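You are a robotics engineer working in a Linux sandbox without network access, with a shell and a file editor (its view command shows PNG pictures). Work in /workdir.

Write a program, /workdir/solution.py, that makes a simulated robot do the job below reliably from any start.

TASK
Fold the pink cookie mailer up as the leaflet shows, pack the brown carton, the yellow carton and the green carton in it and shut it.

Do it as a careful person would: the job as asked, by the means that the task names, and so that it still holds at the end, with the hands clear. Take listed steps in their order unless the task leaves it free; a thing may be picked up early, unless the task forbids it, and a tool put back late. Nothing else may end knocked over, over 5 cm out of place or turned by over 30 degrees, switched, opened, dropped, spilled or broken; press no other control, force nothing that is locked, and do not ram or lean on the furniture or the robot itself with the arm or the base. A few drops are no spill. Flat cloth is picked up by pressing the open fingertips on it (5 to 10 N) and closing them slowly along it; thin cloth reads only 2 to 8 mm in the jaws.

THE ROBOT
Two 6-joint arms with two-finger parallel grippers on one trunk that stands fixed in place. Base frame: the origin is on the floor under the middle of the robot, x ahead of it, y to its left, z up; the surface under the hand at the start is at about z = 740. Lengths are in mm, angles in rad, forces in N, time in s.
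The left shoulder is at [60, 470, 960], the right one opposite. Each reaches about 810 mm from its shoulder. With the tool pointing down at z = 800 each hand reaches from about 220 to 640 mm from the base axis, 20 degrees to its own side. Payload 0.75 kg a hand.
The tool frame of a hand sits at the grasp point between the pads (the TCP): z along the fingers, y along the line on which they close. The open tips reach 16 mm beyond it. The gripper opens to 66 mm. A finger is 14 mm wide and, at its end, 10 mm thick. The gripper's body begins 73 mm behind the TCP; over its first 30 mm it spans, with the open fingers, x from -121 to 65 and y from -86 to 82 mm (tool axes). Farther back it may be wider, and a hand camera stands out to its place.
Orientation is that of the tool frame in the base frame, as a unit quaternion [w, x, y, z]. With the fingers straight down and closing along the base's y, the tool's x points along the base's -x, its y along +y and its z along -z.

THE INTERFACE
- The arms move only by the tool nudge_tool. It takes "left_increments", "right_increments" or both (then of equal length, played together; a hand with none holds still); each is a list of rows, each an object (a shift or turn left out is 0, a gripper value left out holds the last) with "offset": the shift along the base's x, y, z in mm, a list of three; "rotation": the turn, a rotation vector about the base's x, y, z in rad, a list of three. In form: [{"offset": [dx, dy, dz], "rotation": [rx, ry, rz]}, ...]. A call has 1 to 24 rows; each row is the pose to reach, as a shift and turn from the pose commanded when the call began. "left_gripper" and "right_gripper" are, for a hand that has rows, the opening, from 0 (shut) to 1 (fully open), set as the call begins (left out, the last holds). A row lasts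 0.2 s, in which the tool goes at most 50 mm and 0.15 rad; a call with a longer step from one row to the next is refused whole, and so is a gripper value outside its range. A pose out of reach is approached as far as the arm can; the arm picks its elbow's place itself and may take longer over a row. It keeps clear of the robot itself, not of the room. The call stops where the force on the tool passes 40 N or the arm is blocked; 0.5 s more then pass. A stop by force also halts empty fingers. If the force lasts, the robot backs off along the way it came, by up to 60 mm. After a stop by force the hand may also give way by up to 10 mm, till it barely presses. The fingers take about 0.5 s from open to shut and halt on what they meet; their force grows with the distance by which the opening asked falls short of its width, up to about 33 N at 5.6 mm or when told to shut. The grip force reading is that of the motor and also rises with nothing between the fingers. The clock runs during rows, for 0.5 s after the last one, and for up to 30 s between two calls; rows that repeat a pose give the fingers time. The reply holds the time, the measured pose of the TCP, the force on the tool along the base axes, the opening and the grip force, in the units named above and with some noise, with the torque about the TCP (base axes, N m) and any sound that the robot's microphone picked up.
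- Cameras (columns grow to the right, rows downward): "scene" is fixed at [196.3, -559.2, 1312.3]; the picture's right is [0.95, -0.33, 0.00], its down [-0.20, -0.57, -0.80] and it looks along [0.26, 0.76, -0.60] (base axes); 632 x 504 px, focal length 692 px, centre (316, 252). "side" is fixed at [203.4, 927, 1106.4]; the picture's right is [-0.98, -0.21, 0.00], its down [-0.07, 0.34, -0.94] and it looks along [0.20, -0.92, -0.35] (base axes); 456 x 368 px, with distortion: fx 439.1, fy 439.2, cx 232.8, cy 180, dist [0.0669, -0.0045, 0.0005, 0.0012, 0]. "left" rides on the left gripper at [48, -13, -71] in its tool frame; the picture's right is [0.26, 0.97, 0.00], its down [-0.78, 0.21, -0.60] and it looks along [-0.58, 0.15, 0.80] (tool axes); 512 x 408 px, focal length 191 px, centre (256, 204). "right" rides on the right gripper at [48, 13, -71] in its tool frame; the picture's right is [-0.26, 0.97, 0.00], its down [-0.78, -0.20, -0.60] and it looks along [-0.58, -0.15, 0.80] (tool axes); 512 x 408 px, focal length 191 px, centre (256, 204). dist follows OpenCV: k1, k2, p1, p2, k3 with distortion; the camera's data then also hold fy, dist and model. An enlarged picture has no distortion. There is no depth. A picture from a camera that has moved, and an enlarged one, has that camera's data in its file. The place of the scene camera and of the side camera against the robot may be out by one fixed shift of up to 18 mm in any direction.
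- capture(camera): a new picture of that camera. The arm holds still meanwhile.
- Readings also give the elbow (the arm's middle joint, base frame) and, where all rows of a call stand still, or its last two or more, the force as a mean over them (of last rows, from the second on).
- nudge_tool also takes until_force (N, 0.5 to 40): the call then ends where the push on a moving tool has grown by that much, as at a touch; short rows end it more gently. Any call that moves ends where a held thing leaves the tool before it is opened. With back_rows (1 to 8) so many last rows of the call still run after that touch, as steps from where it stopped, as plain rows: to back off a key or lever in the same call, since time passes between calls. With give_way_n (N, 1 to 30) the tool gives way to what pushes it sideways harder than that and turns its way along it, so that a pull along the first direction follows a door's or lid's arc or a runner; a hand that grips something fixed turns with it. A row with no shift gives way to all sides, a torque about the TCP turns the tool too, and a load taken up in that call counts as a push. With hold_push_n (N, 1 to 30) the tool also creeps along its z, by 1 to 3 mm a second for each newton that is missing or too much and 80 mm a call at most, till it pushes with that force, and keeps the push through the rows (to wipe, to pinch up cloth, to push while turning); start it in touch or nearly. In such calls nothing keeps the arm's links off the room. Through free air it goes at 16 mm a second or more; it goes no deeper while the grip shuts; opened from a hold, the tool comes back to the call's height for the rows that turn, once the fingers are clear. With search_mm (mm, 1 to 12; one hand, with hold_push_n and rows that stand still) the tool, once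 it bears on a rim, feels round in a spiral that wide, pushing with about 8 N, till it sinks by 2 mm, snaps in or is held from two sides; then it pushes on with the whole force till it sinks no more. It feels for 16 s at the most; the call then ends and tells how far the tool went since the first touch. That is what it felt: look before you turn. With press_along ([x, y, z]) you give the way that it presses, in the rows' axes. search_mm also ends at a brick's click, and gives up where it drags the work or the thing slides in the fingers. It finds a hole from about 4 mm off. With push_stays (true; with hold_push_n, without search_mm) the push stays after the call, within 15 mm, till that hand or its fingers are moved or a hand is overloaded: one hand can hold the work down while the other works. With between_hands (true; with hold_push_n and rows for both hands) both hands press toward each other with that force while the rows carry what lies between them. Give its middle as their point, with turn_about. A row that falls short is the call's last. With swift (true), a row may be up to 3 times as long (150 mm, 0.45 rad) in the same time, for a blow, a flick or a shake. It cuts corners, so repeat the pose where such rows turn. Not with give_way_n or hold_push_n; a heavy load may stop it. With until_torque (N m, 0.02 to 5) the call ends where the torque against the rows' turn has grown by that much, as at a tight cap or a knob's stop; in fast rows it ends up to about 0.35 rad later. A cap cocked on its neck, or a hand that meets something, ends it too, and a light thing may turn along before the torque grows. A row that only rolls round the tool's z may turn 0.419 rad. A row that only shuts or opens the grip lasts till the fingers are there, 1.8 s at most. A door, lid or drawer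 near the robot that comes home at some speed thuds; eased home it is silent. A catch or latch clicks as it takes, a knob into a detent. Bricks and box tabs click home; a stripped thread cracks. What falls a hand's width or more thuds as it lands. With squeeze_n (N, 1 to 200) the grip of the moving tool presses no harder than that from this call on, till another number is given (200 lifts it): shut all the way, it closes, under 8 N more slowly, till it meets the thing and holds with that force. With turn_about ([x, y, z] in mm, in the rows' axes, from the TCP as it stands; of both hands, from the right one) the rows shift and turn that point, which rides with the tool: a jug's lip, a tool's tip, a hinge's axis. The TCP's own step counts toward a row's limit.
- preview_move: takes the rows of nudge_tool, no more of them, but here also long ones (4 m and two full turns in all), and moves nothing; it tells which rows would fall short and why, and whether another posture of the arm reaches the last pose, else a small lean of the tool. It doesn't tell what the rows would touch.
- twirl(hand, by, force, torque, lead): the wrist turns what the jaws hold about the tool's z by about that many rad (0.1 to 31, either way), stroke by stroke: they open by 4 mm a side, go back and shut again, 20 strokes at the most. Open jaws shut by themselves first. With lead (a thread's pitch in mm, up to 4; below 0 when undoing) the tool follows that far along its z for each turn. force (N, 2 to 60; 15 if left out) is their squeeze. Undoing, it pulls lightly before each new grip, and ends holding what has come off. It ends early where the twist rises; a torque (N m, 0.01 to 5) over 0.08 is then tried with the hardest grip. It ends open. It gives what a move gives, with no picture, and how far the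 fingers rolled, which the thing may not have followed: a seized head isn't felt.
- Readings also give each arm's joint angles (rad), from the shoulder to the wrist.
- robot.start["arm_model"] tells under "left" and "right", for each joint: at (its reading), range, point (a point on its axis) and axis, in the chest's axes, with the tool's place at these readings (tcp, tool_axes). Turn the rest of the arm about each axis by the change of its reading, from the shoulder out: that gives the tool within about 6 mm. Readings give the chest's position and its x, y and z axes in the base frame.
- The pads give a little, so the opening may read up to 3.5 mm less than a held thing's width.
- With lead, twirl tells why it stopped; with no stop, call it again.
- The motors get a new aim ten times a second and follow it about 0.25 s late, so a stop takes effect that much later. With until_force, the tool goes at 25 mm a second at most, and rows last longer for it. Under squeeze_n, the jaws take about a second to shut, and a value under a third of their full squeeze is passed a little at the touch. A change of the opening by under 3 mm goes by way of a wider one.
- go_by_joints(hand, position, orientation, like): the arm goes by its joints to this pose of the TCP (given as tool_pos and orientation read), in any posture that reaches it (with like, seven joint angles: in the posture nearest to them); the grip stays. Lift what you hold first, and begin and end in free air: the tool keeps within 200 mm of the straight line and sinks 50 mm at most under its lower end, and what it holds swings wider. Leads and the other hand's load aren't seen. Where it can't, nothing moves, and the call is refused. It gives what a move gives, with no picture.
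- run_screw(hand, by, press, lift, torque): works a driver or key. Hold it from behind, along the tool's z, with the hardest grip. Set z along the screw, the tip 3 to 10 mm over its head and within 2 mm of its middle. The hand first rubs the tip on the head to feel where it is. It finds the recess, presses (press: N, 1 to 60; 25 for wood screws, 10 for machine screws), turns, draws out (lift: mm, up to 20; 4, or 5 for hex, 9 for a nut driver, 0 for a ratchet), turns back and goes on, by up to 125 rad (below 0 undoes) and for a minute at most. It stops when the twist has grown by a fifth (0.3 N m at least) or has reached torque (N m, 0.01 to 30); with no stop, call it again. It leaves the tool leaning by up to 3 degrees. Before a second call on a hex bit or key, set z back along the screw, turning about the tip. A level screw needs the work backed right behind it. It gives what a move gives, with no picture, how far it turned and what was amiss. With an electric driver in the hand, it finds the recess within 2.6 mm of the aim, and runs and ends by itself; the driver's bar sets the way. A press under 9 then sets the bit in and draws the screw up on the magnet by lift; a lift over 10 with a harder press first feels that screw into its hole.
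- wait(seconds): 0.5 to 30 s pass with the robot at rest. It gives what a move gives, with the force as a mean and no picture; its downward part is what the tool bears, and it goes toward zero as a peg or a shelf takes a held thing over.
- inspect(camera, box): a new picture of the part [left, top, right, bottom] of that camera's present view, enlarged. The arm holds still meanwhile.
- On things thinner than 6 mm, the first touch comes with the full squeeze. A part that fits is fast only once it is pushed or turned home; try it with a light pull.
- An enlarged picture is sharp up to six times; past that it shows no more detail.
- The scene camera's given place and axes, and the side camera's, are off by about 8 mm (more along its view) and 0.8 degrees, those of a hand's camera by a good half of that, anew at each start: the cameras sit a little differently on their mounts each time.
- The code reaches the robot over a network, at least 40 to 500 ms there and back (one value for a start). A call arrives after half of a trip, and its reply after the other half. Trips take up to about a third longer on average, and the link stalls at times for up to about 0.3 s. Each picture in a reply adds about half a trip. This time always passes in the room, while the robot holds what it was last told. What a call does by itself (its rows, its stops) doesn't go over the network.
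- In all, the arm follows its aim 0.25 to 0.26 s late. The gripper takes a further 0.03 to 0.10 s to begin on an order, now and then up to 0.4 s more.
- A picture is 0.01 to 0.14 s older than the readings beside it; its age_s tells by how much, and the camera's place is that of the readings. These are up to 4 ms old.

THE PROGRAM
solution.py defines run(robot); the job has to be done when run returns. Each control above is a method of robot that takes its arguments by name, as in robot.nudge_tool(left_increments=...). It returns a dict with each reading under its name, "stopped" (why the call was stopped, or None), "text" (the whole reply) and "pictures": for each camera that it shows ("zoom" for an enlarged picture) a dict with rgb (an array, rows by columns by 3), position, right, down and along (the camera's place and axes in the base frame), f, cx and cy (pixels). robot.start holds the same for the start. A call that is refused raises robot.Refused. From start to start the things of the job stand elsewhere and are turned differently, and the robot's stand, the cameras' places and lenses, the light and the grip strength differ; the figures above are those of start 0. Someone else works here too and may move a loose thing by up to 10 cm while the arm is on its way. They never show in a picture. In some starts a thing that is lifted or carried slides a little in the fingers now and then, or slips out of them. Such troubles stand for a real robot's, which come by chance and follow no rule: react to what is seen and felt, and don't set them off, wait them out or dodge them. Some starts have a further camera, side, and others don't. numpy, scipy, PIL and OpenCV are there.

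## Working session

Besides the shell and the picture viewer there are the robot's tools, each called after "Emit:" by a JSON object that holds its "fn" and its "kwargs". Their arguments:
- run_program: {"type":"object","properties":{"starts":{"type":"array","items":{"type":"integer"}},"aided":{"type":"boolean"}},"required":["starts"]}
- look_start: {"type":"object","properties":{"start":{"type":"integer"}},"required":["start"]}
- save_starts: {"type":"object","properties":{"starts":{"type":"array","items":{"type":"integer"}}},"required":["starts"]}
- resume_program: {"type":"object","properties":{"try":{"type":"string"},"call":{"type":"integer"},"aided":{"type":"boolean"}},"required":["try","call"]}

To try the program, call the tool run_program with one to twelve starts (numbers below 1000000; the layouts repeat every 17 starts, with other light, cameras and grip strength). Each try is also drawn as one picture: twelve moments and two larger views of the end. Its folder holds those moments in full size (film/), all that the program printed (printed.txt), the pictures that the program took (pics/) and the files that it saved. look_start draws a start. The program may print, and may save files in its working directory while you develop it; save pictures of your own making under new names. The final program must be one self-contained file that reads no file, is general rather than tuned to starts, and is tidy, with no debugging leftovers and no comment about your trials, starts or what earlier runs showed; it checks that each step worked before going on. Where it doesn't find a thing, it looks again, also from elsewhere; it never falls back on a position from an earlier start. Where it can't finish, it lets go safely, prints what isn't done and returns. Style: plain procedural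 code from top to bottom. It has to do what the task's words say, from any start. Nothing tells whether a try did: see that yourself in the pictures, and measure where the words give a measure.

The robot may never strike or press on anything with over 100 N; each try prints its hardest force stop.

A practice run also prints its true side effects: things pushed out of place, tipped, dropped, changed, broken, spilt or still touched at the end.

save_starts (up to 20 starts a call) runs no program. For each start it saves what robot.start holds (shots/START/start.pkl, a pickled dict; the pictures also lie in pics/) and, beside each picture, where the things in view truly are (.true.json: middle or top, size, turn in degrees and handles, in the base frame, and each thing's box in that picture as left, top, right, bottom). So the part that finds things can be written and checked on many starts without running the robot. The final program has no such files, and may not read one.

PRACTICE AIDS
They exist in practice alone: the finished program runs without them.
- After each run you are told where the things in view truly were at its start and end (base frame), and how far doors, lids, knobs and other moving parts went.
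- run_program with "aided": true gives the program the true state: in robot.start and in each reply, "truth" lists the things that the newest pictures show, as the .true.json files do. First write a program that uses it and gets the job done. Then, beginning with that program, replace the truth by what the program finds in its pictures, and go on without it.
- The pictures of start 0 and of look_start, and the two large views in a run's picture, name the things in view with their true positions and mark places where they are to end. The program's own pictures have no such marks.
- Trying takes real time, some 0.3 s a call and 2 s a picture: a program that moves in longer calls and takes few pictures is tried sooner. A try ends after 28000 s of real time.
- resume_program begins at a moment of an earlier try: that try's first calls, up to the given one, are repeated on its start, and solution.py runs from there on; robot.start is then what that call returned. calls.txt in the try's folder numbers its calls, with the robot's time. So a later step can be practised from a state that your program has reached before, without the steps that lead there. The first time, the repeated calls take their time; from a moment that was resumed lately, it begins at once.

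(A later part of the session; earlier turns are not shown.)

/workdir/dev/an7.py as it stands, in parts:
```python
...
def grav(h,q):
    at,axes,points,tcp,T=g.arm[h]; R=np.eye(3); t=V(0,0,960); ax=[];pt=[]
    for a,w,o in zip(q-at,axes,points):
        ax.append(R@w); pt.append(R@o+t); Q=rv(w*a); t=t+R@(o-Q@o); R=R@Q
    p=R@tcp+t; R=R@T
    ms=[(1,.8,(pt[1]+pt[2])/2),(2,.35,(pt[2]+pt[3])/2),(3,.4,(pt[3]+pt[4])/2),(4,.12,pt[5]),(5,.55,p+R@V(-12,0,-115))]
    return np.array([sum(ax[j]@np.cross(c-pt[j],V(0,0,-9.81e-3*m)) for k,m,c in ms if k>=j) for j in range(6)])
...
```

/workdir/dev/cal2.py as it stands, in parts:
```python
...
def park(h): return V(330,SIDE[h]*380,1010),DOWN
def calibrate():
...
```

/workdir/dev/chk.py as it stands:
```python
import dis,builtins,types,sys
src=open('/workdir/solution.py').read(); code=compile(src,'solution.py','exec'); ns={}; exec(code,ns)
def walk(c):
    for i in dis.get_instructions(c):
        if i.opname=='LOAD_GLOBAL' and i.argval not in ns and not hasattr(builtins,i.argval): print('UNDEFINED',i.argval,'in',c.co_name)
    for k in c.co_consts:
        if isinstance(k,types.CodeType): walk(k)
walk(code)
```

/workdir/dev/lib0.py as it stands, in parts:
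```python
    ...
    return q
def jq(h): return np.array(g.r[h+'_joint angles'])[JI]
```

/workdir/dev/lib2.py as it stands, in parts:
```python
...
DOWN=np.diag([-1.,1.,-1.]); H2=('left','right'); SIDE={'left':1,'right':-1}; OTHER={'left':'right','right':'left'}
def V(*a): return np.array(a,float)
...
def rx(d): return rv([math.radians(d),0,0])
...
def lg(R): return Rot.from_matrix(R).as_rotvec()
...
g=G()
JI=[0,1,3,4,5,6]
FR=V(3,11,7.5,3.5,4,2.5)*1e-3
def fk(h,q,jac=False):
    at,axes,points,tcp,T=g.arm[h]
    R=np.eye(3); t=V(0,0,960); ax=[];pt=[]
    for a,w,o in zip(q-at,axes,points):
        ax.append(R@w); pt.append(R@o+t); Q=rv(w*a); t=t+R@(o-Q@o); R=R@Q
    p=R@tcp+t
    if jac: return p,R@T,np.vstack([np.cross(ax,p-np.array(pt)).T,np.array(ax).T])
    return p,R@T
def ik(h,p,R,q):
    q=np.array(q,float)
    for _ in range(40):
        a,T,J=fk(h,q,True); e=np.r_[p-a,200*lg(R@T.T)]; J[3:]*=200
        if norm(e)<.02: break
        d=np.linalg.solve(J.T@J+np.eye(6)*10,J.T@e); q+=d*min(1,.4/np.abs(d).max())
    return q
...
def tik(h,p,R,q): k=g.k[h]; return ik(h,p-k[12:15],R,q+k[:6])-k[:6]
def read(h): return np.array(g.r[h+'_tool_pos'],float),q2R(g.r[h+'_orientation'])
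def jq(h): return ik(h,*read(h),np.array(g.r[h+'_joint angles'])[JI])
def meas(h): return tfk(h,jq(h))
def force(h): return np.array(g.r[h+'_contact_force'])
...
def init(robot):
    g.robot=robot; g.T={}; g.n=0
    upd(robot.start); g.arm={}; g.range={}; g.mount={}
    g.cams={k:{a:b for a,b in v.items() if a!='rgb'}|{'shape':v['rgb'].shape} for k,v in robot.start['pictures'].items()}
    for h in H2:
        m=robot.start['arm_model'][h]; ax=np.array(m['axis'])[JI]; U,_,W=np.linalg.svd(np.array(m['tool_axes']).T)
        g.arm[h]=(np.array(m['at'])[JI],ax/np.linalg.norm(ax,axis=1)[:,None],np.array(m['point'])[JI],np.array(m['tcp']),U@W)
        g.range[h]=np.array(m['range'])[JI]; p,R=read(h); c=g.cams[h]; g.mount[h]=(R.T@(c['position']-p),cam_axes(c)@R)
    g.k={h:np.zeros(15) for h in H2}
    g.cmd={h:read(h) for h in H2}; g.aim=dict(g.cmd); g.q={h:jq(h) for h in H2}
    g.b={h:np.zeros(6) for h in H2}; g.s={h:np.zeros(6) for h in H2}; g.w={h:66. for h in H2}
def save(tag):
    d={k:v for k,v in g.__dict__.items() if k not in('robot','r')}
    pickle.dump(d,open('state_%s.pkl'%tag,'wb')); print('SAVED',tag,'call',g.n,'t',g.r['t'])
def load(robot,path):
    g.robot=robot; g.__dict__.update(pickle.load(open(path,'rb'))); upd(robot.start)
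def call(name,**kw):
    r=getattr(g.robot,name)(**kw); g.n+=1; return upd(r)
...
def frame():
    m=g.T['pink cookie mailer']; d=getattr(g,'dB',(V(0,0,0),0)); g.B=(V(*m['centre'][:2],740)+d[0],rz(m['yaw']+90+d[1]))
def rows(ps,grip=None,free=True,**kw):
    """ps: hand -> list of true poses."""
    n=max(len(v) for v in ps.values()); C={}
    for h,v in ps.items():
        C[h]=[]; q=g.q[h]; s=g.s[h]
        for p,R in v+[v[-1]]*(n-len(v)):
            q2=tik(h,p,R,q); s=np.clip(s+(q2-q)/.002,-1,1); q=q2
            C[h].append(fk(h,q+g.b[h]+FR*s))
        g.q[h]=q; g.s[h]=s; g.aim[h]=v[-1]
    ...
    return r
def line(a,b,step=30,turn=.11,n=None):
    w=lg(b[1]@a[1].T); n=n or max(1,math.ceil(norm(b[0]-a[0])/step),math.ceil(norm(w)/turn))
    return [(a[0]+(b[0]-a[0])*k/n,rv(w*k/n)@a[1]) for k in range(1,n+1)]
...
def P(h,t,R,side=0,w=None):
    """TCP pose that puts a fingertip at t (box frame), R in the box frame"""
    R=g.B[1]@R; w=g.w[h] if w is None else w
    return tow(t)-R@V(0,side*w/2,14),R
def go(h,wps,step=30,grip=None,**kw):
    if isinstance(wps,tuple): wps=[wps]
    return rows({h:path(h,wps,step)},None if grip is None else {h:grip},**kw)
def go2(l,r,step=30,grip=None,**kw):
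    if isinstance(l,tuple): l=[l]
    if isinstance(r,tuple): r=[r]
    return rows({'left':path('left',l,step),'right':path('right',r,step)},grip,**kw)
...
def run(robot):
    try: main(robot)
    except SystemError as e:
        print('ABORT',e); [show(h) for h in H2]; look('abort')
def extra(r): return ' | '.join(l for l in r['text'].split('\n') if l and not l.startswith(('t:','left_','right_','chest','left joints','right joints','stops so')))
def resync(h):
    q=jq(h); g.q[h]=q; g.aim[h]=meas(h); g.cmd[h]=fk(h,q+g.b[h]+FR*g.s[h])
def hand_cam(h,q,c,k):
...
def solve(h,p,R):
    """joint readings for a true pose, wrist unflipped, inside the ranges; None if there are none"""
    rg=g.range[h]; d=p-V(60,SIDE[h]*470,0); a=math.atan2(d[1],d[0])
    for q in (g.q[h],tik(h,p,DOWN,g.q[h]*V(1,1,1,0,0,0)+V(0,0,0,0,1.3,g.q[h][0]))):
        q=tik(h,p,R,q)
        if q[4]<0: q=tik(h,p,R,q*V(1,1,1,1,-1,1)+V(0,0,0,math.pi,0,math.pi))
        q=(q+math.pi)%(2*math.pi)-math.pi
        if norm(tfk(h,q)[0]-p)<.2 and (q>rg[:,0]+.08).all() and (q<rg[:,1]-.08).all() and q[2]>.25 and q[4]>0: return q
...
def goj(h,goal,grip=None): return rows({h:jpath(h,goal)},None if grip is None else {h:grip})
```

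```bash
cd /workdir; cat dev/model.py dev/vis1.py dev/cal2.py; cat dev/mk.sh dev/sh.sh
```

```text
import cv2
T_CARD=2.7
def mirror(pts): return pts+[(u,-v) for u,v in pts[::-1]]
def build_panels():
    """name -> (parent, point on the crease, crease axis, outline) in the flat blank's frame"""
    ear=[(54.3,90),(54.3,133.3),(58.2,137.2),(90.9,137.2),(105.3,111.7),(106.8,90)]
    P={'base':(None,None,None,mirror([(-51.4,93.2),(51.4,93.2)])),
       'front':('base',(-51.4,0),(0,1),mirror([(-51.4,90),(-108.8,90),(-108.8,10.5),(-101,7.5),(-98,0)])),
       'back':('base',(51.4,0),(0,-1),mirror([(51.4,90),(109.4,90)])),
       'lid':('back',(109.4,0),(0,-1),mirror([(109.4,82.6),(201.3,82.6),(201.4,84),(208.8,84)])),
       'tuck':('lid',(208.8,0),(0,-1),mirror([(208.8,78.4),(237,78.4),(244.8,77.2),(253.8,71.2),(257.7,65.2),(259.6,56.8)]))}
    for n,s in (('L',1),('R',-1)):
        f=lambda pts,k=1:[(k*u,s*v) for u,v in pts]
        P['fear'+n]=('front',(0,s*90),(s,0),f(ear,-1))
        P['bear'+n]=('back',(0,s*90),(s,0),f(ear))
        P['wing'+n]=('lid',(0,s*82.2),(s,0),f([(111.6,82.6),(113.7,93.7),(119.7,104.2),(130.2,114.7),(141.6,123.7),(153.3,131.2),(183.9,131.2),(201.3,84),(201.3,82.6)]))
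        P['outer'+n]=('base',(0,s*93.2),(s,0),f([(-51.4,93.2),(-52.5,99.7),(-52.5,151.6),(52.5,151.6),(52.5,99.7),(51.4,93.2)]))
        P['top'+n]=('outer'+n,(0,s*151.4),(s,0),f([(-48.3,151.6),(-48,158.3),(48,158.3),(48.3,151.6)]))
        P['inner'+n]=('top'+n,(0,s*158.3),(s,0),f([(-48,158.3),(-45,213.3),(-9,213.3),(-7.5,216.3),(7.5,216.3),(9,213.3),(45,213.3),(48,158.3)]))
    return P
PANELS=build_panels()
def panel_frames(ang):
    F={'base':(np.eye(3),np.zeros(3))}
    for n,(par,pt,ax,_) in PANELS.items():
        if par:
            R0,t0=F[par]; o=V(*pt,T_CARD/2); Q=rv(V(*ax,0)*math.radians(ang.get(n,0)))
            F[n]=(R0@Q,t0+R0@(o-Q@o))
    return F
def rim_points(step=5):
    """points on the cut edges of the flat blank: (panel, point, outward normal)"""
    out=[]; polys={n:np.array(p[3],np.float32) for n,p in PANELS.items()}
    for n,poly in polys.items():
        for a,b in zip(poly,np.roll(poly,-1,0)):
            L=np.linalg.norm(b-a)
            if L<5: continue
            nr=V(b[1]-a[1],a[0]-b[0])/L
            if cv2.pointPolygonTest(poly,tuple(map(float,(a+b)/2+nr*.3)),False)>0: nr=-nr
            k=max(1,int(L/step))
            for i in range(k):
                p=a+(b-a)*(i+.5)/k
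                if all(cv2.pointPolygonTest(o,tuple(map(float,p+nr*1.)),False)<0 for o in polys.values()):
                    slit=any(cv2.pointPolygonTest(o,tuple(map(float,p+nr*5.)),False)>0 for o in polys.values())
                    out.append((n,V(*p,T_CARD),V(*nr,0),slit))
    return out
RIM=rim_points()
def magenta(rgb):
    f=rgb.astype(np.float32); return f[...,0]+f[...,2]-2*f[...,1]
def sample(im,q): return cv2.remap(im,(q[...,0]-.5).astype(np.float32),(q[...,1]-.5).astype(np.float32),cv2.INTER_LINEAR,borderMode=cv2.BORDER_REPLICATE)
from scipy.optimize import least_squares
def cam_axes(c): return np.array([c['right'],c['down'],c['along']])
def pinkness(rgb):
    f=cv2.GaussianBlur(rgb.astype(np.float32),(0,0),.7); return (f[...,0]+f[...,2]-2*f[...,1])/(f.sum(2)+150)
def edge_hits(img,q,n,span,half=1.5):
    """strongest fall of img along n near each q: offset, strength, value before"""
    k=int(round(half*4)); s=np.arange(-span-half,span+half+.01,.25)
    m=sample(img,q[:,None]+n[:,None]*s[None,:,None]); d=m[:,:-2*k]-m[:,2*k:]
    j=d.argmax(1); i=np.arange(len(j))
    w=np.clip(d-.7*d[i,j][:,None],0,None)*(abs(np.arange(d.shape[1])-j[:,None])<8)
    return (w*s[k:-k]).sum(1)/(w.sum(1)+1e-9),d[i,j],m[i,j]
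def in_view(c,X,q,m=3):
    H,W=c['rgb'].shape[:2]
    return ((X-c['position'])@c['along']>20)&(q[...,0]>m)&(q[...,0]<W-m)&(q[...,1]>m)&(q[...,1]<H-m)
def image_normals(c,X,T,N):
    q=proj(c,X); t=proj(c,X+T*.5)-q; n=np.stack([t[:,1],-t[:,0]],1)
    n*=np.sign((n*(proj(c,X+N*.5)-q)).sum(1))[:,None]
    return q,n/(np.linalg.norm(n,axis=1)[:,None]+1e-9)
def finger_offset(c,p,R,w):
    """where the fingertips truly are in the camera's view: shift in tool axes"""
    Y=-cv2.GaussianBlur(c['rgb'].astype(np.float32).mean(2),(0,0),.7); X=[];T=[];N=[]
    for s in (1,-1):
        a=V(4.9,s*(w/2+1.2),15); b=V(4.9,s*w/2,15); d=V(-4.9,s*w/2,15)
        for P0,P1 in ((a+V(*FS[:2],-1)*[1,s,1]*11,a),(b,d),(d,d+V(*FS[2:],-1)*[1,s,1]*16)):
            t=(P1-P0)/np.linalg.norm(P1-P0)
            for k in np.linspace(.08,.92,10): X.append(P0+(P1-P0)*k); T.append(t); N.append(X[-1]-V(0,s*(w/2+3.5),6))
    X,T,N=(np.array(v)@R.T for v in (X,T,N)); X+=p; z=c['f']/190
    def score(o):
        q,n=image_normals(c,X+R@o,T,N); return np.minimum(sample(Y,(q-2.2*z*n)[None])-sample(Y,(q+2.2*z*n)[None]),40).mean()
    side=R.T@np.array([c['right'],c['down'],c['along']]).T
    o=max((side@V(a,b,d) for a in np.arange(-10,10.1,1.25) for b in np.arange(-10,10.1,1.25) for d in (-6,0,6)),key=score)
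    for span in (3,1.5,1):
        q,n=image_normals(c,X+R@o,T,N); off,st,_=edge_hits(Y,q,n,span*z); ok=(st>12)&in_view(c,X,q); tgt=q+n*off[:,None]
        r=least_squares(lambda x:((proj(c,X+R@x)-tgt)*n).sum(1)[ok]/z,o,loss='cauchy',f_scale=.3); o=r.x
    return o,(abs(r.fun)<.5).sum()/len(X),np.median(abs(r.fun))
FS=[.204,.452,-.398,.105]
PT=np.array([r[1] for r in RIM if not r[3]]); NR=np.array([r[2] for r in RIM if not r[3]]); TG=np.cross(NR,[0,0,1])
def fit_flat(c,R,t,coarse=9):
    M=pinkness(c['rgb']); Y=c['rgb'].astype(np.float32).mean(2); C=c['position']
    dark=Y<.45*np.median(Y[M>.06]) if (M>.06).any() else Y<60
    dark=cv2.dilate(cv2.morphologyEx(dark.astype(np.uint8),cv2.MORPH_OPEN,np.ones((9,9))),np.ones((5,5))).astype(np.float32)
    starts=[(R,t)]
    if coarse:
        S=cv2.GaussianBlur(np.where(dark>0,0,np.where((M>.035),1.,-1.)).astype(np.float32),(0,0),2)
        Xi=(PT-NR*6)[::2]@R.T+t; Xo=(PT+NR*8)[::2]@R.T+t; ks=np.arange(-coarse,coarse+.1,1.5); A=cam_axes(c); piv=C+60*c['along']
        W=np.radians([(a,b,d) for a in ks for b in ks for d in ks[::2]])@A; Q=Rot.from_rotvec(W).as_matrix()
        def val(X):
            X=np.einsum('kij,nj->kni',Q,X-C)+C; q=proj(c,X); return sample(S,q)*in_view(c,X,q)
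        a,b=val(Xi),val(Xo); sc=(np.minimum(a,-b)).sum(1); starts=[]
        for k in np.argsort(-sc)[:3]: starts.append((Q[k]@R,Q[k]@(t-C)+C))
    best=None
    for R,t in starts:
        for sp in (10,7,5,3,2,1.5):
            X=PT@R.T+t; q,n=image_normals(c,X,TG@R.T,NR@R.T); off,st,before=edge_hits(M,q,n,sp); tgt=q+n*off[:,None]
            ok=in_view(c,X,q)&(st>.025)&(before>.04)&(sample(dark,tgt[None])[0]<.5)
            if ok.sum()<20: break
            cen=X[ok].mean(0); Xk=X[ok]-cen
            r=least_squares(lambda x:np.r_[((proj(c,Xk@rv(x[3:]/200).T+cen+x[:3])-tgt[ok])*n[ok]).sum(1),x*.02],np.zeros(6),loss='cauchy',f_scale=max(.4,sp/5))
            Qk=rv(r.x[3:]/200); R=Qk@R; t=Qk@(t-cen)+cen+r.x[:3]
        else:
            good=(abs(r.fun[:-6])<.6).sum()
            if best is None or good>best[2]:
                J=r.jac[:-6]; best=(R,t,good,ok.sum(),J,cen)
    return best
def finger_marks(w):
    X=[];T=[];N=[]
    for s in (1,-1):
        a=V(4.9,s*(w/2+1.2),15); b=V(4.9,s*w/2,15); d=V(-4.9,s*w/2,15)
        for P0,P1 in ((a+V(*FS[:2],-1)*[1,s,1]*11,a),(b,d),(d,d+V(*FS[2:],-1)*[1,s,1]*16)):
            t=(P1-P0)/np.linalg.norm(P1-P0)
            for k in np.linspace(.08,.92,10): X.append(P0+(P1-P0)*k); T.append(t); N.append(X[-1]-V(0,s*(w/2+3.5),6))
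    return np.array(X),np.array(T),np.array(N)
def blank_hits(c,R,t,span):
    M=pinkness(c['rgb']); Y=c['rgb'].astype(np.float32).mean(2)
    dark=Y<.45*np.median(Y[M>.06]) if (M>.06).any() else Y<60
    dark=cv2.dilate(cv2.morphologyEx(dark.astype(np.uint8),cv2.MORPH_OPEN,np.ones((9,9))),np.ones((5,5))).astype(np.float32)
    X=PT@R.T+t; q,n=image_normals(c,X,TG@R.T,NR@R.T); off,st,before=edge_hits(M,q,n,span); tgt=q+n*off[:,None]
    ok=in_view(c,X,q)&(st>.025)&(before>.04)&(sample(dark,tgt[None])[0]<.5)
    return PT[ok],n[ok],tgt[ok]
def finger_hits(c,p,R,w):
    o=finger_offset(c,p,R,w)[0]; X,T,N=finger_marks(w); z=c['f']/190
    Y=-cv2.GaussianBlur(c['rgb'].astype(np.float32).mean(2),(0,0),.7)
    W=(X+o)@R.T+p; q,n=image_normals(c,W,T@R.T,N@R.T); off,st,_=edge_hits(Y,q,n,z); ok=(st>12)&in_view(c,W,q)
    return X[ok],n[ok]/z,(q+n*off[:,None])[ok]
SIG=np.r_[.015,.015,.015,.05,.05,.08,5,5,5,.01,.01,.01,1,1,1.5]
def bundle(views):
    t0,R0=g.B
    def res(x):
        out=[x[:15]/SIG*.7,x[15:30]/SIG*.7,x[30:]/V(50,50,2,20)*.7]; Rb=rz(x[33])@R0; tb=t0+x[30:33]
        for v in views:
            k=x[:15] if v['h']=='left' else x[15:30]; c=hand_cam(v['h'],v['q'],v['c'],k); X,n,tgt=v['hits']
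            t,R=tfk(v['h'],v['q'],k) if v['fing'] else (tb,Rb)
            out.append(((proj(c,X@R.T+t)-tgt)*n).sum(1)*(1 if v['fing'] else .5))
        return np.concatenate(out)
    r=least_squares(res,np.r_[g.k['left'],g.k['right'],0,0,0,0],loss='soft_l1',f_scale=.5,x_scale=np.r_[SIG,SIG,10,10,2,1],max_nfev=25); x=r.x
    g.k={'left':x[:15],'right':x[15:30]}; g.B=(t0+x[30:33],rz(x[33])@R0)
    for h in H2: g.aim[h]=meas(h)
    print('bundle',np.median(abs(r.fun))*2,x[30:]); [print('  ',k[:6]*1000,k[6:9],k[9:12]*1000,k[12:]) for k in g.k.values()]
def snap(h,box=None):
    r=cap(h) if box is None else call('inspect',camera=h,box=box)
    return hand_cam(h,jq(h),list(r['pictures'].values())[0],g.k[h])
def feasible(h,p,R,q=None,m=.12):
    q=tik(h,p,R,g.q[h] if q is None else q); rg=g.range[h]
    return norm(tfk(h,q)[0]-p)<.2 and (q>rg[:,0]+m).all() and (q<rg[:,1]-m).all() and q[2]>.3
def park(h): return V(330,SIDE[h]*380,1010),DOWN
def calibrate():
    rng=np.random.default_rng(1); views=[]
    for h in H2:
        s=SIDE[h]; go(OTHER[h],park(OTHER[h])); go(h,(V(330,s*100+30,960),DOWN))
        for tilt,lean,roll in [(0,0,0),(40,10,40),(15,-30,85),(-20,10,60),(10,-40,0),(45,-15,-40),(15,15,-85),(-15,-25,-50)]:
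            for tries in range(2000):
                j=rng.normal(size=3)*tries/30
                R=rx(-s*(tilt+j[0]))@ry(lean+j[1])@rz(s*roll+j[2])@DOWN
                p=g.B[0]+V(rng.uniform(-80,100),s*rng.uniform(-80,220),rng.uniform(100,140))
                pts=[p+R@V(x,y,z) for x,y,z in [(-125,0,-110),(-125,0,-150),(65,0,-70),(0,90,-73),(0,-90,-73),(0,0,-220),(0,33,15),(0,-33,15)]]
                if any(a[2]<800 or (a[0]<230 and a[2]<890) or a[0]>590 for a in pts): continue
                c=p+R@g.mount[h][0]; d=R@V(-.3,s*.08,.95); hit=tob(c+d*(740-c[2])/d[2])
                if -50<hit[0]<150 and abs(hit[1])<130 and solve(h,p,R) is not None and solve(h,p,R)[4]>.3: break
            goj(h,(p,R)); c=snap(h); q=jq(h); b=fit_flat(c,g.B[1],g.B[0])
            if b: views.append(dict(h=h,q=q,c=c,fing=0,hits=blank_hits(c,b[0],b[1],1.5)))
            if tilt in (0,10): views.append(dict(h=h,q=q,c=c,fing=1,hits=finger_hits(c,*meas(h),g.r[h+'_grip_width'])))
        c=snap(h,[170,120,345,260]); views.append(dict(h=h,q=jq(h),c=c,fing=1,hits=finger_hits(c,*meas(h),g.r[h+'_grip_width'])))
        goj(h,(V(330,s*100+30,960),DOWN))
    bundle(views)
def overlay(c,name,ang={},hands=()):
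    im=cv2.resize(c['rgb'],None,fx=2,fy=2,interpolation=cv2.INTER_CUBIC)[...,::-1].copy(); F=panel_frames(ang)
    def poly(X,col):
        X=np.concatenate([np.linspace(a,b,max(2,int(norm(a-b)/3))) for a,b in zip(X,np.roll(X,-1,0))]); ok=(X-c['position'])@c['along']>10
        for q in proj(c,X[ok])*2: cv2.circle(im,(int(np.clip(q[0],-9,9999)),int(np.clip(q[1],-9,9999))),1,col,-1)
    for n,p in PANELS.items(): poly(tow(np.array([V(*a,T_CARD) for a in p[3]])@F[n][0].T+F[n][1]),(0,255,0))
    for h in hands:
        p,R=meas(h); w=g.r[h+'_grip_width']/2
        for s in (1,-1): poly(np.array([V(7,s*w,13.8),V(-7,s*w,13.8),V(-7,s*(w+9.7),13.8),V(7,s*(w+9.7),13.8)])@R.T+p,(0,255,255))
    cv2.imwrite('ov_%s.png'%name,im)
#!/bin/bash
cd /workdir/dev; cat "$@" > /workdir/solution.py; python3 chk.py
#!/bin/bash
# sheet of the pictures of the newest (or given) run: sh.sh cols width [run] [pattern]
cd /workdir; d=${3:-$(ls -d runs/*/ | tail -1)}; python3 dev/sheet.py v/a.png ${1:-4} ${2:-400} $(ls $d/pics/*${4:-}*.png | grep -v '/000_' | tail -${5:-24})
```

View /workdir/start0/pics/000_scene.png

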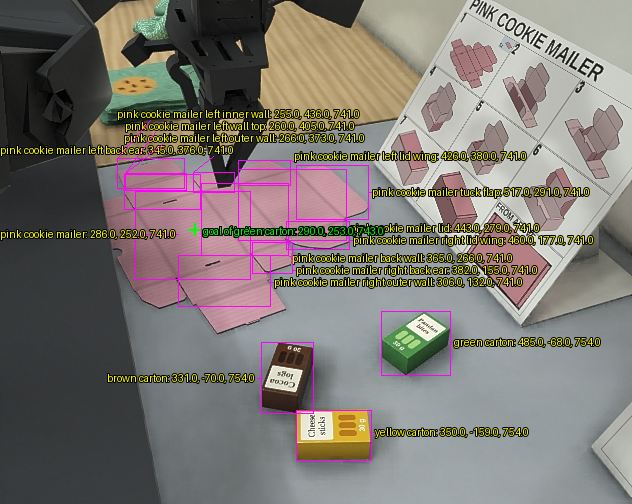

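```bash
cd /workdir; cat dev/e.py dev/an7.py dev/an9.py dev/chk.py; ls pics v runs/030_start12 runs/027_start12 | head -80; nproc; free -g
```

```text
def main(robot):
    init(robot); rng=np.random.default_rng(int(robot.start['left_tool_pos'][0])); log=[]
    go2(park('left'),park('right')); cq={h:ik(h,*g.cmd[h],g.q[h]) for h in H2}
    def raw(tq,n,tag):
        a={}
        for h in H2:
            p0,R0=g.cmd[h]; v=[fk(h,cq[h]+(tq[h]-cq[h])*k/n) for k in range(1,n+1)]
            a[h+'_increments']=[{'offset':(p-p0).tolist(),'rotation':lg(R@R0.T).tolist()} for p,R in v]; g.cmd[h]=v[-1]; cq[h]=tq[h]
        r=call('nudge_tool',**a); x=extra(r)
        if x: print(x[:200])
        log.append((tag,n,dict(cq),{h:jq(h) for h in H2},{h:np.r_[force(h),g.r[h+'_wrist_torque']] for h in H2},x))
    for i in range(16):
        tq={}
        for h in H2:
            s=SIDE[h]
            while True:
                R=rx(-s*rng.uniform(-10,55))@ry(rng.uniform(-35,25))@rz(rng.uniform(-100,100))@DOWN
                p=V(rng.uniform(280,480),s*rng.uniform(110,300),rng.uniform(880,910))
                if i%2==(s>0): p[1]=s*rng.uniform(-70,100)
                else: p[1]=s*rng.uniform(260,340)
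                g.q[h]=cq[h]; q=solve(h,p,R)
                if q is not None and q[4]>.3 and q[2]>.5 and abs(q[5])<2.8 and np.abs(q-cq[h]).max()<1.3: break
            tq[h]=q
        raw(tq,min(24,int(max(np.abs((tq[h]-cq[h])*V(1.6,1.6,1.3,1,1,1)).max() for h in H2)/.06)+2),'far')
        D=rng.choice([-1,1],6)*.03
        raw({h:tq[h]+D for h in H2},6,'slow'); raw({h:tq[h]-D for h in H2},int(rng.choice([3,4,8])),'back')
        for k in range(1,8): raw({h:tq[h]-D+D*k*V(.1,.2,.15,.1,.1,.1) for h in H2},1,'step')
        if i%4==0: call('wait',seconds=3); log.append(('wait',0,dict(cq),{h:jq(h) for h in H2},{h:np.r_[force(h),g.r[h+'_wrist_torque']] for h in H2},''))
        pickle.dump((g.arm,log),open('log.pkl','wb'))
exec(open('lib2.py').read())
def grav(h,q):
    at,axes,points,tcp,T=g.arm[h]; R=np.eye(3); t=V(0,0,960); ax=[];pt=[]
    for a,w,o in zip(q-at,axes,points):
        ax.append(R@w); pt.append(R@o+t); Q=rv(w*a); t=t+R@(o-Q@o); R=R@Q
    p=R@tcp+t; R=R@T
    ms=[(1,.8,(pt[1]+pt[2])/2),(2,.35,(pt[2]+pt[3])/2),(3,.4,(pt[3]+pt[4])/2),(4,.12,pt[5]),(5,.55,p+R@V(-12,0,-115))]
    return np.array([sum(ax[j]@np.cross(c-pt[j],V(0,0,-9.81e-3*m)) for k,m,c in ms if k>=j) for j in range(6)])
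if __name__=='__main__':
  for s in (12,14):
    g.arm,log=pickle.load(open(f'../runs/030_start{s}/log.pkl','rb'))
    idx=[i for i,e in enumerate(log) if e[0]=='slow']
    for h in H2:
        B=[];F=[];T=[];FAR=[];ST=[]
        for i in idx:
            e=lambda k:(log[k][2][h]-log[k][3][h])*1000
            sg=np.sign(log[i][2][h]-log[i+1][2][h]); b=(e(i)+e(i+1))/2; f=(e(i)-e(i+1))/2*sg
            B.append(b);F.append(f);T.append(grav(h,log[i][3][h])); FAR.append((e(i-1)-b)*np.sign(log[i-1][2][h]-log[i-2][2][h]) if i>1 else f)
            ST.append([((log[i+k][3][h]-log[i+1][3][h])*sg*1000) for k in range(2,9)])
        B,F,T,FAR=map(np.array,(B,F,T,FAR)); print(s,h)
        for j in range(6):
            X=np.c_[np.ones(16),T[:,j]]; a=np.linalg.lstsq(X,B[:,j],rcond=None)[0]; X2=np.c_[np.ones(16),abs(T[:,j])]; c=np.linalg.lstsq(X2,F[:,j],rcond=None)[0]
            print(' j',j,'tau %.1f..%.1f'%(T[:,j].min(),T[:,j].max()),'b',a,'sd %.1f->%.1f'%(B[:,j].std(),(B[:,j]-X@a).std()),'F',c,'mean %.1f sd %.1f->%.1f'%(F[:,j].mean(),F[:,j].std(),(F[:,j]-X2@c).std()),'far %.1f sd %.1f'%(FAR[:,j].mean(),FAR[:,j].std()),'steps',np.mean(ST,0)[:,j])
        if h=='left' and s==12: print(np.c_[T[:,1],B[:,1],F[:,1],np.array(ST)[:,:,1]][:8])
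exec(open('an7.py').read().split("if __name__")[0])
for s in (12,14):
    g.arm,log=pickle.load(open(f'../runs/030_start{s}/log.pkl','rb'))
    am,l2=pickle.load(open(f'../runs/012_start{s}/log.pkl','rb'))
    st=pickle.load(open(f'../shots/{s}/start.pkl','rb')); print([st[h+k] for h in H2 for k in ('_tool_pos','_orientation')])
    for h in H2:
        D=[];idle=[]
        for e in l2:
            g.r=e['r']; q=np.array(g.r[h+'_joint angles'])[JI]; p,R=read(h); a,T=fk(h,q)
            if e['h']==h: D.append(np.r_[p-a,1000*lg(R@T.T)])
            else: idle.append(np.r_[p,1000*lg(R@DOWN.T),q*1000])
        print(h,np.mean(D,0),np.std(D,0),'idle',np.std(idle,0)*10)
        print('  wait',[np.round((log[i][3][h]-log[i-1][3][h])*1000,1).tolist() for i,e in enumerate(log) if e[0]=='wait'])
        idx=[i for i,e in enumerate(log) if e[0]=='slow']; Y=[];A=[]
        for i in idx:
            e=lambda k:(log[k][2][h]-log[k][3][h])*1000
            b=(e(i)+e(i+1))/2; q=(log[i][3][h]+log[i+1][3][h])/2; p,R,J=fk(h,q,True); Ji=np.linalg.inv(J)
            Y.append(b); A.append(np.hstack([Ji[:,:3]*1000,Ji[:,3:]@R,np.diag(grav(h,q))[:,1:5]]))
        X=np.vstack(A); x=np.linalg.lstsq(X,np.concatenate(Y),rcond=None)[0]; print('  t',x[:3],'r',x[3:6],'g',x[6:])
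import dis,builtins,types,sys
src=open('/workdir/solution.py').read(); code=compile(src,'solution.py','exec'); ns={}; exec(code,ns)
def walk(c):
    for i in dis.get_instructions(c):
        if i.opname=='LOAD_GLOBAL' and i.argval not in ns and not hasattr(builtins,i.argval): print('UNDEFINED',i.argval,'in',c.co_name)
    for k in c.co_consts:
        if isinstance(k,types.CodeType): walk(k)
walk(code)
pics:

runs/027_start12:
calls.txt
film
film.png
ov_a.png
ov_b-146.png
ov_b-150.png
ov_b-154.png
ov_b-158.png
ov_b-164.png
pics
printed.txt
solution.py

runs/030_start12:
calls.txt
film
film.png
log.pkl
pics
printed.txt
solution.py

v:
a.png
2
               total        used        free      shared  buff/cache   available
Mem:               3           0           3           0           0           3
Swap:              0           0           0
```

```bash
cd /workdir/dev; cat > an10.py <<'E'
exec(open('an7.py').read().split("if __name__")[0])
np.set_printoptions(precision=2)
for s in (12,14):
    g.arm,log=pickle.load(open(f'../runs/030_start{s}/log.pkl','rb'))
    for h in H2:
        Y=[];A=[];TA=[]
        for e in log:
            q=e[3][h]; p,R,J=fk(h,q,True); Ji=np.linalg.inv(J); w=e[4][h]*V(1,1,1,1000,1000,1000); tau=J.T@w/1000
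            Y.append((e[2][h]-q)*1000); A.append(np.hstack([Ji[:,:3]*1000,Ji[:,3:]@R,np.diag(grav(h,q))[:,1:5],np.diag(tau)])); TA.append(tau)
        X=np.vstack(A); y=np.concatenate(Y); x=np.linalg.lstsq(X,y,rcond=None)[0]; r=(y-X@x).reshape(-1,6)
        print(s,h,'t',x[:3],'r',x[3:6],'g',x[6:10],'1/kp',x[10:],'res',r.std(0))
        TA=np.array(TA); idx=[i for i,e in enumerate(log) if e[0] in('slow','back')]; print('   fric',np.abs(TA[idx]).mean(0),np.abs(TA[idx]).std(0))
E
python3 an10.py; head -c 1500 ../runs/030_start12/printed.txt; python3 - <<'E'
import pickle
st=pickle.load(open('/workdir/shots/12/start.pkl','rb')); print(st.keys()); print(st['text'][:1500]); print(st['arm_model']['left'])
E
```

```text
12 left t [-0.27 -0.52 -7.25] r [-18.97  10.18   1.42] g [ -3.1   -1.82 -17.   -10.5 ] 1/kp [ -0.13 -12.43  -4.93  -5.29  -0.31  -7.66] res [ 3.11 12.51  3.9   4.49  5.11  5.15]
   fric [0.29 0.54 0.98 0.15 0.5  0.02] [0.26 0.35 0.42 0.08 0.41 0.02]
12 right t [-0.5   0.3  -6.86] r [10.05 14.93 -0.56] g [ -3.45  -1.47 -17.94  -9.57] 1/kp [  0.2   -6.73  -5.03  -0.29  -0.84 -11.31] res [ 3.44 13.05  5.34  4.12  5.07  5.09]
   fric [0.27 0.7  1.31 0.21 0.59 0.02] [0.18 0.49 0.49 0.12 0.52 0.02]
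14 left t [-1.12  0.29 -8.29] r [-12.63  16.47   0.91] g [ -2.56  -2.88 -11.46  -6.45] 1/kp [  0.59 -13.21  -5.02  -0.46  -1.25 -25.54] res [ 3.13 12.89  4.07  4.96  4.37  4.87]
   fric [0.38 0.57 1.14 0.18 0.61 0.02] [0.23 0.39 0.47 0.11 0.44 0.02]
14 right t [-0.04  0.2  -7.45] r [17.59  8.18 -0.21] g [ -2.61  -2.61 -12.07  -6.34] 1/kp [ -0.75 -14.61  -5.53  -1.07  -2.51 -33.45] res [ 2.97 11.68  3.83  4.95  4.13  5.52]
   fric [0.41 0.56 1.08 0.17 0.63 0.03] [0.33 0.45 0.38 0.12 0.42 0.02]
dict_keys(['stopped', 'text', 't', 'left_tool_pos', 'left_orientation', 'left_contact_force', 'left_wrist_torque', 'left_grip_width', 'left_grasp_force', 'left_joint angles', 'left_elbow', 'right_tool_pos', 'right_orientation', 'right_contact_force', 'right_wrist_torque', 'right_grip_width', 'right_grasp_force', 'right_joint angles', 'right_elbow', 'chest position', 'chest axes', 'pictures', 'arm_model'])
t: 0.0
left_tool_pos: [267.0, 114.0, 1070.0]
left_orientation: [-0.003, 0.0, 1.0, 0.005]
left_contact_force: [-0.4, 0.1, 0.5]
left_wrist_torque: [0.01, -0.02, 0.02]
left_grip_width: 65.7
left_grasp_force: 0.0
left_joint angles: [1.044, 0.192, 0.0, 1.292, 0.002, 1.672, 1.044]
left_elbow: [118.7, 370.4, 1242.9]
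right_tool_pos: [382.7, -246.6, 991.5]
right_orientation: [-0.004, 0.0, 1.0, -0.003]
right_contact_force: [0.9, 0.6, 1.1]
right_wrist_torque: [0.0, 0.01, 0.02]
right_grip_width: 66.0
right_grasp_force: 0.1
right_joint angles: [0.606, 0.138, 0.0, 1.627, -0.002, 1.389, 0.606]
right_elbow: [142.3, -415.5, 1249.6]
chest position: [-0.1, 0.2, 959.8]
chest axes: [[1.0, 0.0, 0.0], [0.0, 1.0, 0.0], [0.0, 0.0, 1.0]]
{'at': [1.04388, 0.19129, 0.0, 1.29085, 0.00122, 1.67115, 1.04371], 'range': [[-3.05433, 3.05433], [-1.81514, 1.22173], [0.0, 0.0], [0.03491, 3.10669], [-3.05433, 3.05433], [-1.8326, 2.19911], [-3.05433, 3.05433]], 'point': [[60.0, 470.0, -48.1], [60.0, 470.0, 0.0], [60.0, 470.0, 0.0], [118.1, 370.1, 283.2], [218.3, 197.9, 300.9], [268.3, 111.8, 309.8], [267.6, 112.9, 205.0]], 'axis': [[0.0, 0.0, -1.0], [0.8644, 0.5028, 0.0], [0.0, 0.0, 0.0], [0.8644, 0.5028, 0.0], [-0.5008, 0.861, -0.0885], [0.8644, 0.5027, -0.0011], [0.0069, -0.0096, 0.9999]], 'slides': [False, False, False, False, False, False, False], 'tcp': [267.0, 113.8, 110.0], 'tool_axes': [[-1.0, -0.0005, 0.0061], [-0.0004, 1.0, 0.0096], [-0.0061, 0.0096, -0.9999]]}
```

```bash
cd /workdir/dev; cat > an11.py <<'E'
exec(open('an7.py').read().split("if __name__")[0])
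np.set_printoptions(precision=2)
g.arm,log=pickle.load(open(f'../runs/030_start12/log.pkl','rb'))
h='left'
for e in log[:24]:
    q=e[3][h]; p,R,J=fk(h,q,True); w=e[4][h]*V(1,1,1,1000,1000,1000); tau=J.T@w/1000
    print(e[0],np.round((e[2][h]-q)*1000),e[4][h],tau)
E
python3 an11.py
```

```text
far [ -5.  15.   4.  39. -13. -43.] [ 4.8  -1.6  -0.4   0.03  0.1  -0.14] [-0.29 -0.06 -1.58  0.07 -0.74 -0.08]
slow [ -4.  39.   1.  28.  -2. -39.] [-1.1   0.    2.3  -0.02 -0.13  0.05] [ 0.13 -0.64 -0.42  0.12  0.02 -0.01]
back [-14.  13. -10.  40.  -6. -53.] [ 0.4   0.7  -1.9   0.05  0.12 -0.09] [-0.14  0.66  0.72 -0.22  0.14 -0.03]
step [-12.  21.  -4.  34.   4. -48.] [ 0.8  -0.8  -0.2   0.07 -0.02  0.01] [ 0.05  0.03 -0.28  0.01 -0.14 -0.02]
step [ -9.  27.   1.  36.   4. -53.] [ 0.5  -0.2   0.5  -0.03 -0.05  0.01] [-0.04 -0.22 -0.41  0.06 -0.16 -0.01]
step [ -7.  34.  -3.  26.   4. -43.] [ 1.3   0.2   1.2   0.03 -0.15  0.06] [-0.32 -0.51 -0.91  0.02 -0.47 -0.03]
step [ -8.  37.  -1.  31.   2. -44.] [ 0.2  -0.5   1.3   0.02 -0.08  0.02] [ 0.06 -0.45 -0.62  0.09 -0.16 -0.03]
step [ -5.  37.   2.  33.  -2. -45.] [-0.4  -0.2   0.9   0.02 -0.15  0.05] [ 0.06 -0.37 -0.32  0.04 -0.11 -0.03]
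step [ -6.  39.  -3.  31.   4. -42.] [ 0.    0.2   1.   -0.05 -0.09  0.06] [-0.11 -0.37 -0.4   0.08 -0.15  0.02]
step [ -6.  38.  -1.  32.   2. -45.] [ 0.    0.6   1.8  -0.04 -0.12  0.08] [-0.22 -0.6  -0.61  0.08 -0.23  0.02]
wait [ -9.  36.  -2.  33.  -0. -47.] [-0.6   1.1   0.2  -0.01 -0.08  0.07] [-0.22 -0.08  0.21 -0.07 -0.02  0.03]
far [  3.  19. -28.   2.  17.  -9.] [-3.2   3.2   1.8   0.   -0.13  0.08] [ 0.41 -0.67  0.75 -0.16  0.59 -0.03]
slow [ -6. -13. -13.   0.  18.  -6.] [ 1.6  -3.2  -1.6  -0.06 -0.15  0.14] [ 0.1   0.37 -0.73  0.21 -0.64 -0.  ]
back [  3.  23. -35.  -6.   8.   1.] [-3.7   3.6   0.9   0.02  0.09 -0.1 ] [ 0.77  0.02  1.39 -0.26  0.97 -0.01]
step [  0.  15. -28. -10.  11.   4.] [-0.6   0.7   0.    0.03  0.06 -0.06] [ 0.14  0.14  0.35 -0.08  0.22  0.  ]
step [ -1.   9. -24. -14.  16.   9.] [-1.5   0.7  -0.2  -0.01 -0.06  0.07] [ 0.42  0.18  0.5  -0.07  0.22  0.01]
step [ -3.   3. -19.  -6.  16.   6.] [ 2.3  -1.3  -0.3  -0.05  0.    0.04] [-0.72 -0.08 -0.73  0.14 -0.52  0.02]
step [ -5.  -4. -15.  -6.  19.  -1.] [ 2.3  -2.5  -1.6  -0.02 -0.06  0.11] [-0.44  0.51 -0.6   0.12 -0.66  0.03]
step [ -6.  -9. -17.  -7.  23.   4.] [ 2.5  -4.1  -1.8  -0.03 -0.04  0.14] [-0.1   0.5  -0.94  0.29 -0.75  0.07]
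step [ -6. -14. -15.  -7.  23.   4.] [ 2.8  -4.3  -1.5  -0.05 -0.11  0.13] [-0.17  0.25 -1.22  0.31 -0.85  0.01]
step [ -6. -17. -19. -15.  24.  13.] [ 3.2  -4.3  -2.1  -0.05 -0.09  0.13] [-0.34  0.54 -1.11  0.27 -0.92  0.02]
far [-13. -10.  -2.  23.   3. -25.] [ 3.   -1.   -2.2  -0.09 -0.16  0.06] [-0.13  0.39 -0.76  0.09 -0.78  0.03]
slow [ -1.  20.  -3.  18.  -7. -22.] [ 0.9   0.1   1.    0.02  0.17 -0.03] [-0.13 -0.28 -0.4  -0.   -0.01  0.  ]
back [-12.  -8. -19.  29.   7. -33.] [-1.   -0.7  -1.6  -0.01 -0.13  0.01] [ 0.38  0.54  0.59  0.05  0.08 -0.02]
```

```bash
cd /workdir/dev; python3 - <<'E'
s=open('lib2.py').read()
s=s.replace("FR=V(3,11,7.5,3.5,4,2.5)*1e-3","FR=V(3.2,8.3,7.3,3.5,4.3,3)*1e-3; SAG=V(0,3.1,2.6,14,9,0)*1e-3")
s=s.replace("def jq(h): return ik(h,*read(h),np.array(g.r[h+'_joint angles'])[JI])","def jq(h): return np.array(g.r[h+'_joint angles'])[JI]")
s=s.replace("""    if jac: return p""","""    if jac=='weight':
        R=R@T; c=np.array([(pt[1]+pt[2])/2,(pt[2]+pt[3])/2,(pt[3]+pt[4])/2,pt[5],p+R@V(-12,0,-115)]); m=V(.8,.35,.4,.12,.55)*9.81e-3
        return np.array([0]+[(ax[j][0]*(c[j-1:,1]-pt[j][1])-ax[j][1]*(c[j-1:,0]-pt[j][0]))@m[j-1:] for j in range(1,6)])
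    if jac: return p""")
s=s.replace("g.b={h:np.zeros(6) for h in H2}","g.log=[]; g.b={h:np.zeros((2,6)) for h in H2}")
a=s.index("def rows("); b=s.index("def line(")
s=s[:a]+'''def slack(h,q):
    """how far the command lies ahead of the joints: by weight, and either way by friction"""
    tau=fk(h,q,'weight'); return SAG*tau+g.b[h][0],FR+V(0,1.6e-3*abs(tau[1]),0,0,0,0)+g.b[h][1]
def sync(h,goal):
    q=solve(h,*goal); p,R=fk(h,q+slack(h,q)[0]); x,y,z,w=Rot.from_matrix(R).as_quat()
    call('go_by_joints',hand=h,position=p.tolist(),orientation=[w,x,y,z],like=np.insert(q,2,0).tolist())
    g.cmd[h]=(p,R); g.aim[h]=goal; g.q[h]=jq(h); g.s[h]=np.clip((q-jq(h))/slack(h,q)[1],-1,1)
def rows(ps,grip=None,free=True,**kw):
    """ps: hand -> list of true poses."""
    n=max(len(v) for v in ps.values()); C={}; speed={}; moved={}
    for h,v in ps.items():
        C[h]=[]; q=g.q[h]; s=g.s[h]; run=np.zeros(6)
        for p,R in v+[v[-1]]*(n-len(v)):
            q2=tik(h,p,R,q); dq=q2-q; s=np.clip(s+dq/.0015,-1,1); q=q2; a,f=slack(h,q)
            C[h].append(fk(h,q+a+f*s)); run=np.where(run*dq>=0,run+dq,dq)
        g.q[h]=q; g.s[h]=s; g.aim[h]=v[-1]; speed[h]=np.abs(dq).max(); moved[h]=abs(run)>.002
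    D={h:[] for h in C}
    for i in range(n):
        a={h:(C[h][i-1] if i else g.cmd[h],C[h][i]) for h in C}; m=max(len(line(*a[h],48,.145)) for h in C)
        for h in C: D[h]+=line(*a[h],n=m)
    C=D
    for i in range(0,len(C[h]),24):
        a={}
        for h,v in C.items():
            v=v[i:i+24]; p0,R0=g.cmd[h]
            a[h+'_increments']=[{'offset':(p-p0).tolist(),'rotation':lg(R@R0.T).tolist()} for p,R in v]
            if grip and h in grip: a[h+'_gripper']=grip[h]/66; g.w[h]=grip[h]
            g.cmd[h]=v[-1]
        r=call('nudge_tool',**a,**kw)
        x=extra(r)
        if x: print('   >',x[:300])
        if r['stopped']:
            print('STOP',r['stopped'])
            for h in ps: g.cmd[h]=read(h); g.aim[h]=meas(h); g.q[h]=jq(h); g.s[h]=np.zeros(6)
            if 'until_force' not in kw and not getattr(g,'tolerate',0): raise SystemError(r['stopped'])
            return r
    for h in ps:
        q=jq(h); e=g.q[h]-q; s=g.s[h]; f=slack(h,q)[1]; fr=free is True or bool(free and h in free)
        g.log.append((g.n,h,fr,g.q[h],q,s,speed[h],moved[h],g.b[h].copy(),np.r_[force(h),g.r[h+'_wrist_torque']]))
        if fr:
            at=s+e/f; d=np.where(moved[h]&(speed[h]<.02),e,(at-np.clip(at,-1,1))*f)
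            g.b[h]=np.clip(g.b[h]+np.array([.5*d,.25*d*np.sign(at)]),[[-.04],[-.002]],[[.04],[.01]])
            g.s[h]=np.clip(at-d/f,-1,1); g.q[h]=q
    return r
'''+s[b:]
s=s.replace("g.cmd[h]=fk(h,q+g.b[h]+FR*g.s[h])","a,f=slack(h,q); g.cmd[h]=fk(h,q+a+f*g.s[h])")
s=s.replace("""    try: main(robot)
""","""    try: main(robot); pickle.dump((g.arm,g.log),open('log.pkl','wb'))
""")
open('lib3.py','w').write(s)
E
python3 - <<'E'
import os; os.chdir('/workdir/dev')
exec(open('an7.py').read().split("if __name__")[0]); g.arm,log=pickle.load(open(f'../runs/030_start12/log.pkl','rb')); q=log[5][3]['left']; print(grav('left',q)*1000); arm=g.arm
exec(open('lib3.py').read()); g.arm=arm; print(fk('left',q,'weight')*1000)
E
cat > e.py <<'E'
def main(robot):
    init(robot); frame()
    for h in H2:
        sync(h,park(h)); print(h,meas(h)[0]-g.aim[h][0],g.s[h])
    calibrate(); m=g.T['pink cookie mailer']; g.dB=(g.B[0]-V(*m['centre'][:2],740),math.degrees(math.atan2(g.B[1][1,0],g.B[1][0,0]))-m['yaw']-90)
    go2(park('left'),park('right')); save('cal')
    rng=np.random.default_rng(0)
    for h in H2:
        s=SIDE[h]; R=rx(-s*20)@DOWN; t=V(0,s*150,60); goj(h,P(h,t,R))
        for i in range(10):
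            t=V(0,s*150,60)+rng.uniform(-15,15,3); go(h,P(h,t,R),step=4); print(h,meas(h)[0]-g.aim[h][0],g.b[h][0]*1000,g.b[h][1]*1000)
        goj(h,park(h))
E
./mk.sh lib3.py model.py vis1.py cal2.py e.py
```

```text
[   0.  2064.7 2945.8 -105.6  159.5   27.9]
[    0.  -2064.7 -2945.8   105.6  -159.5   -27.9]
```

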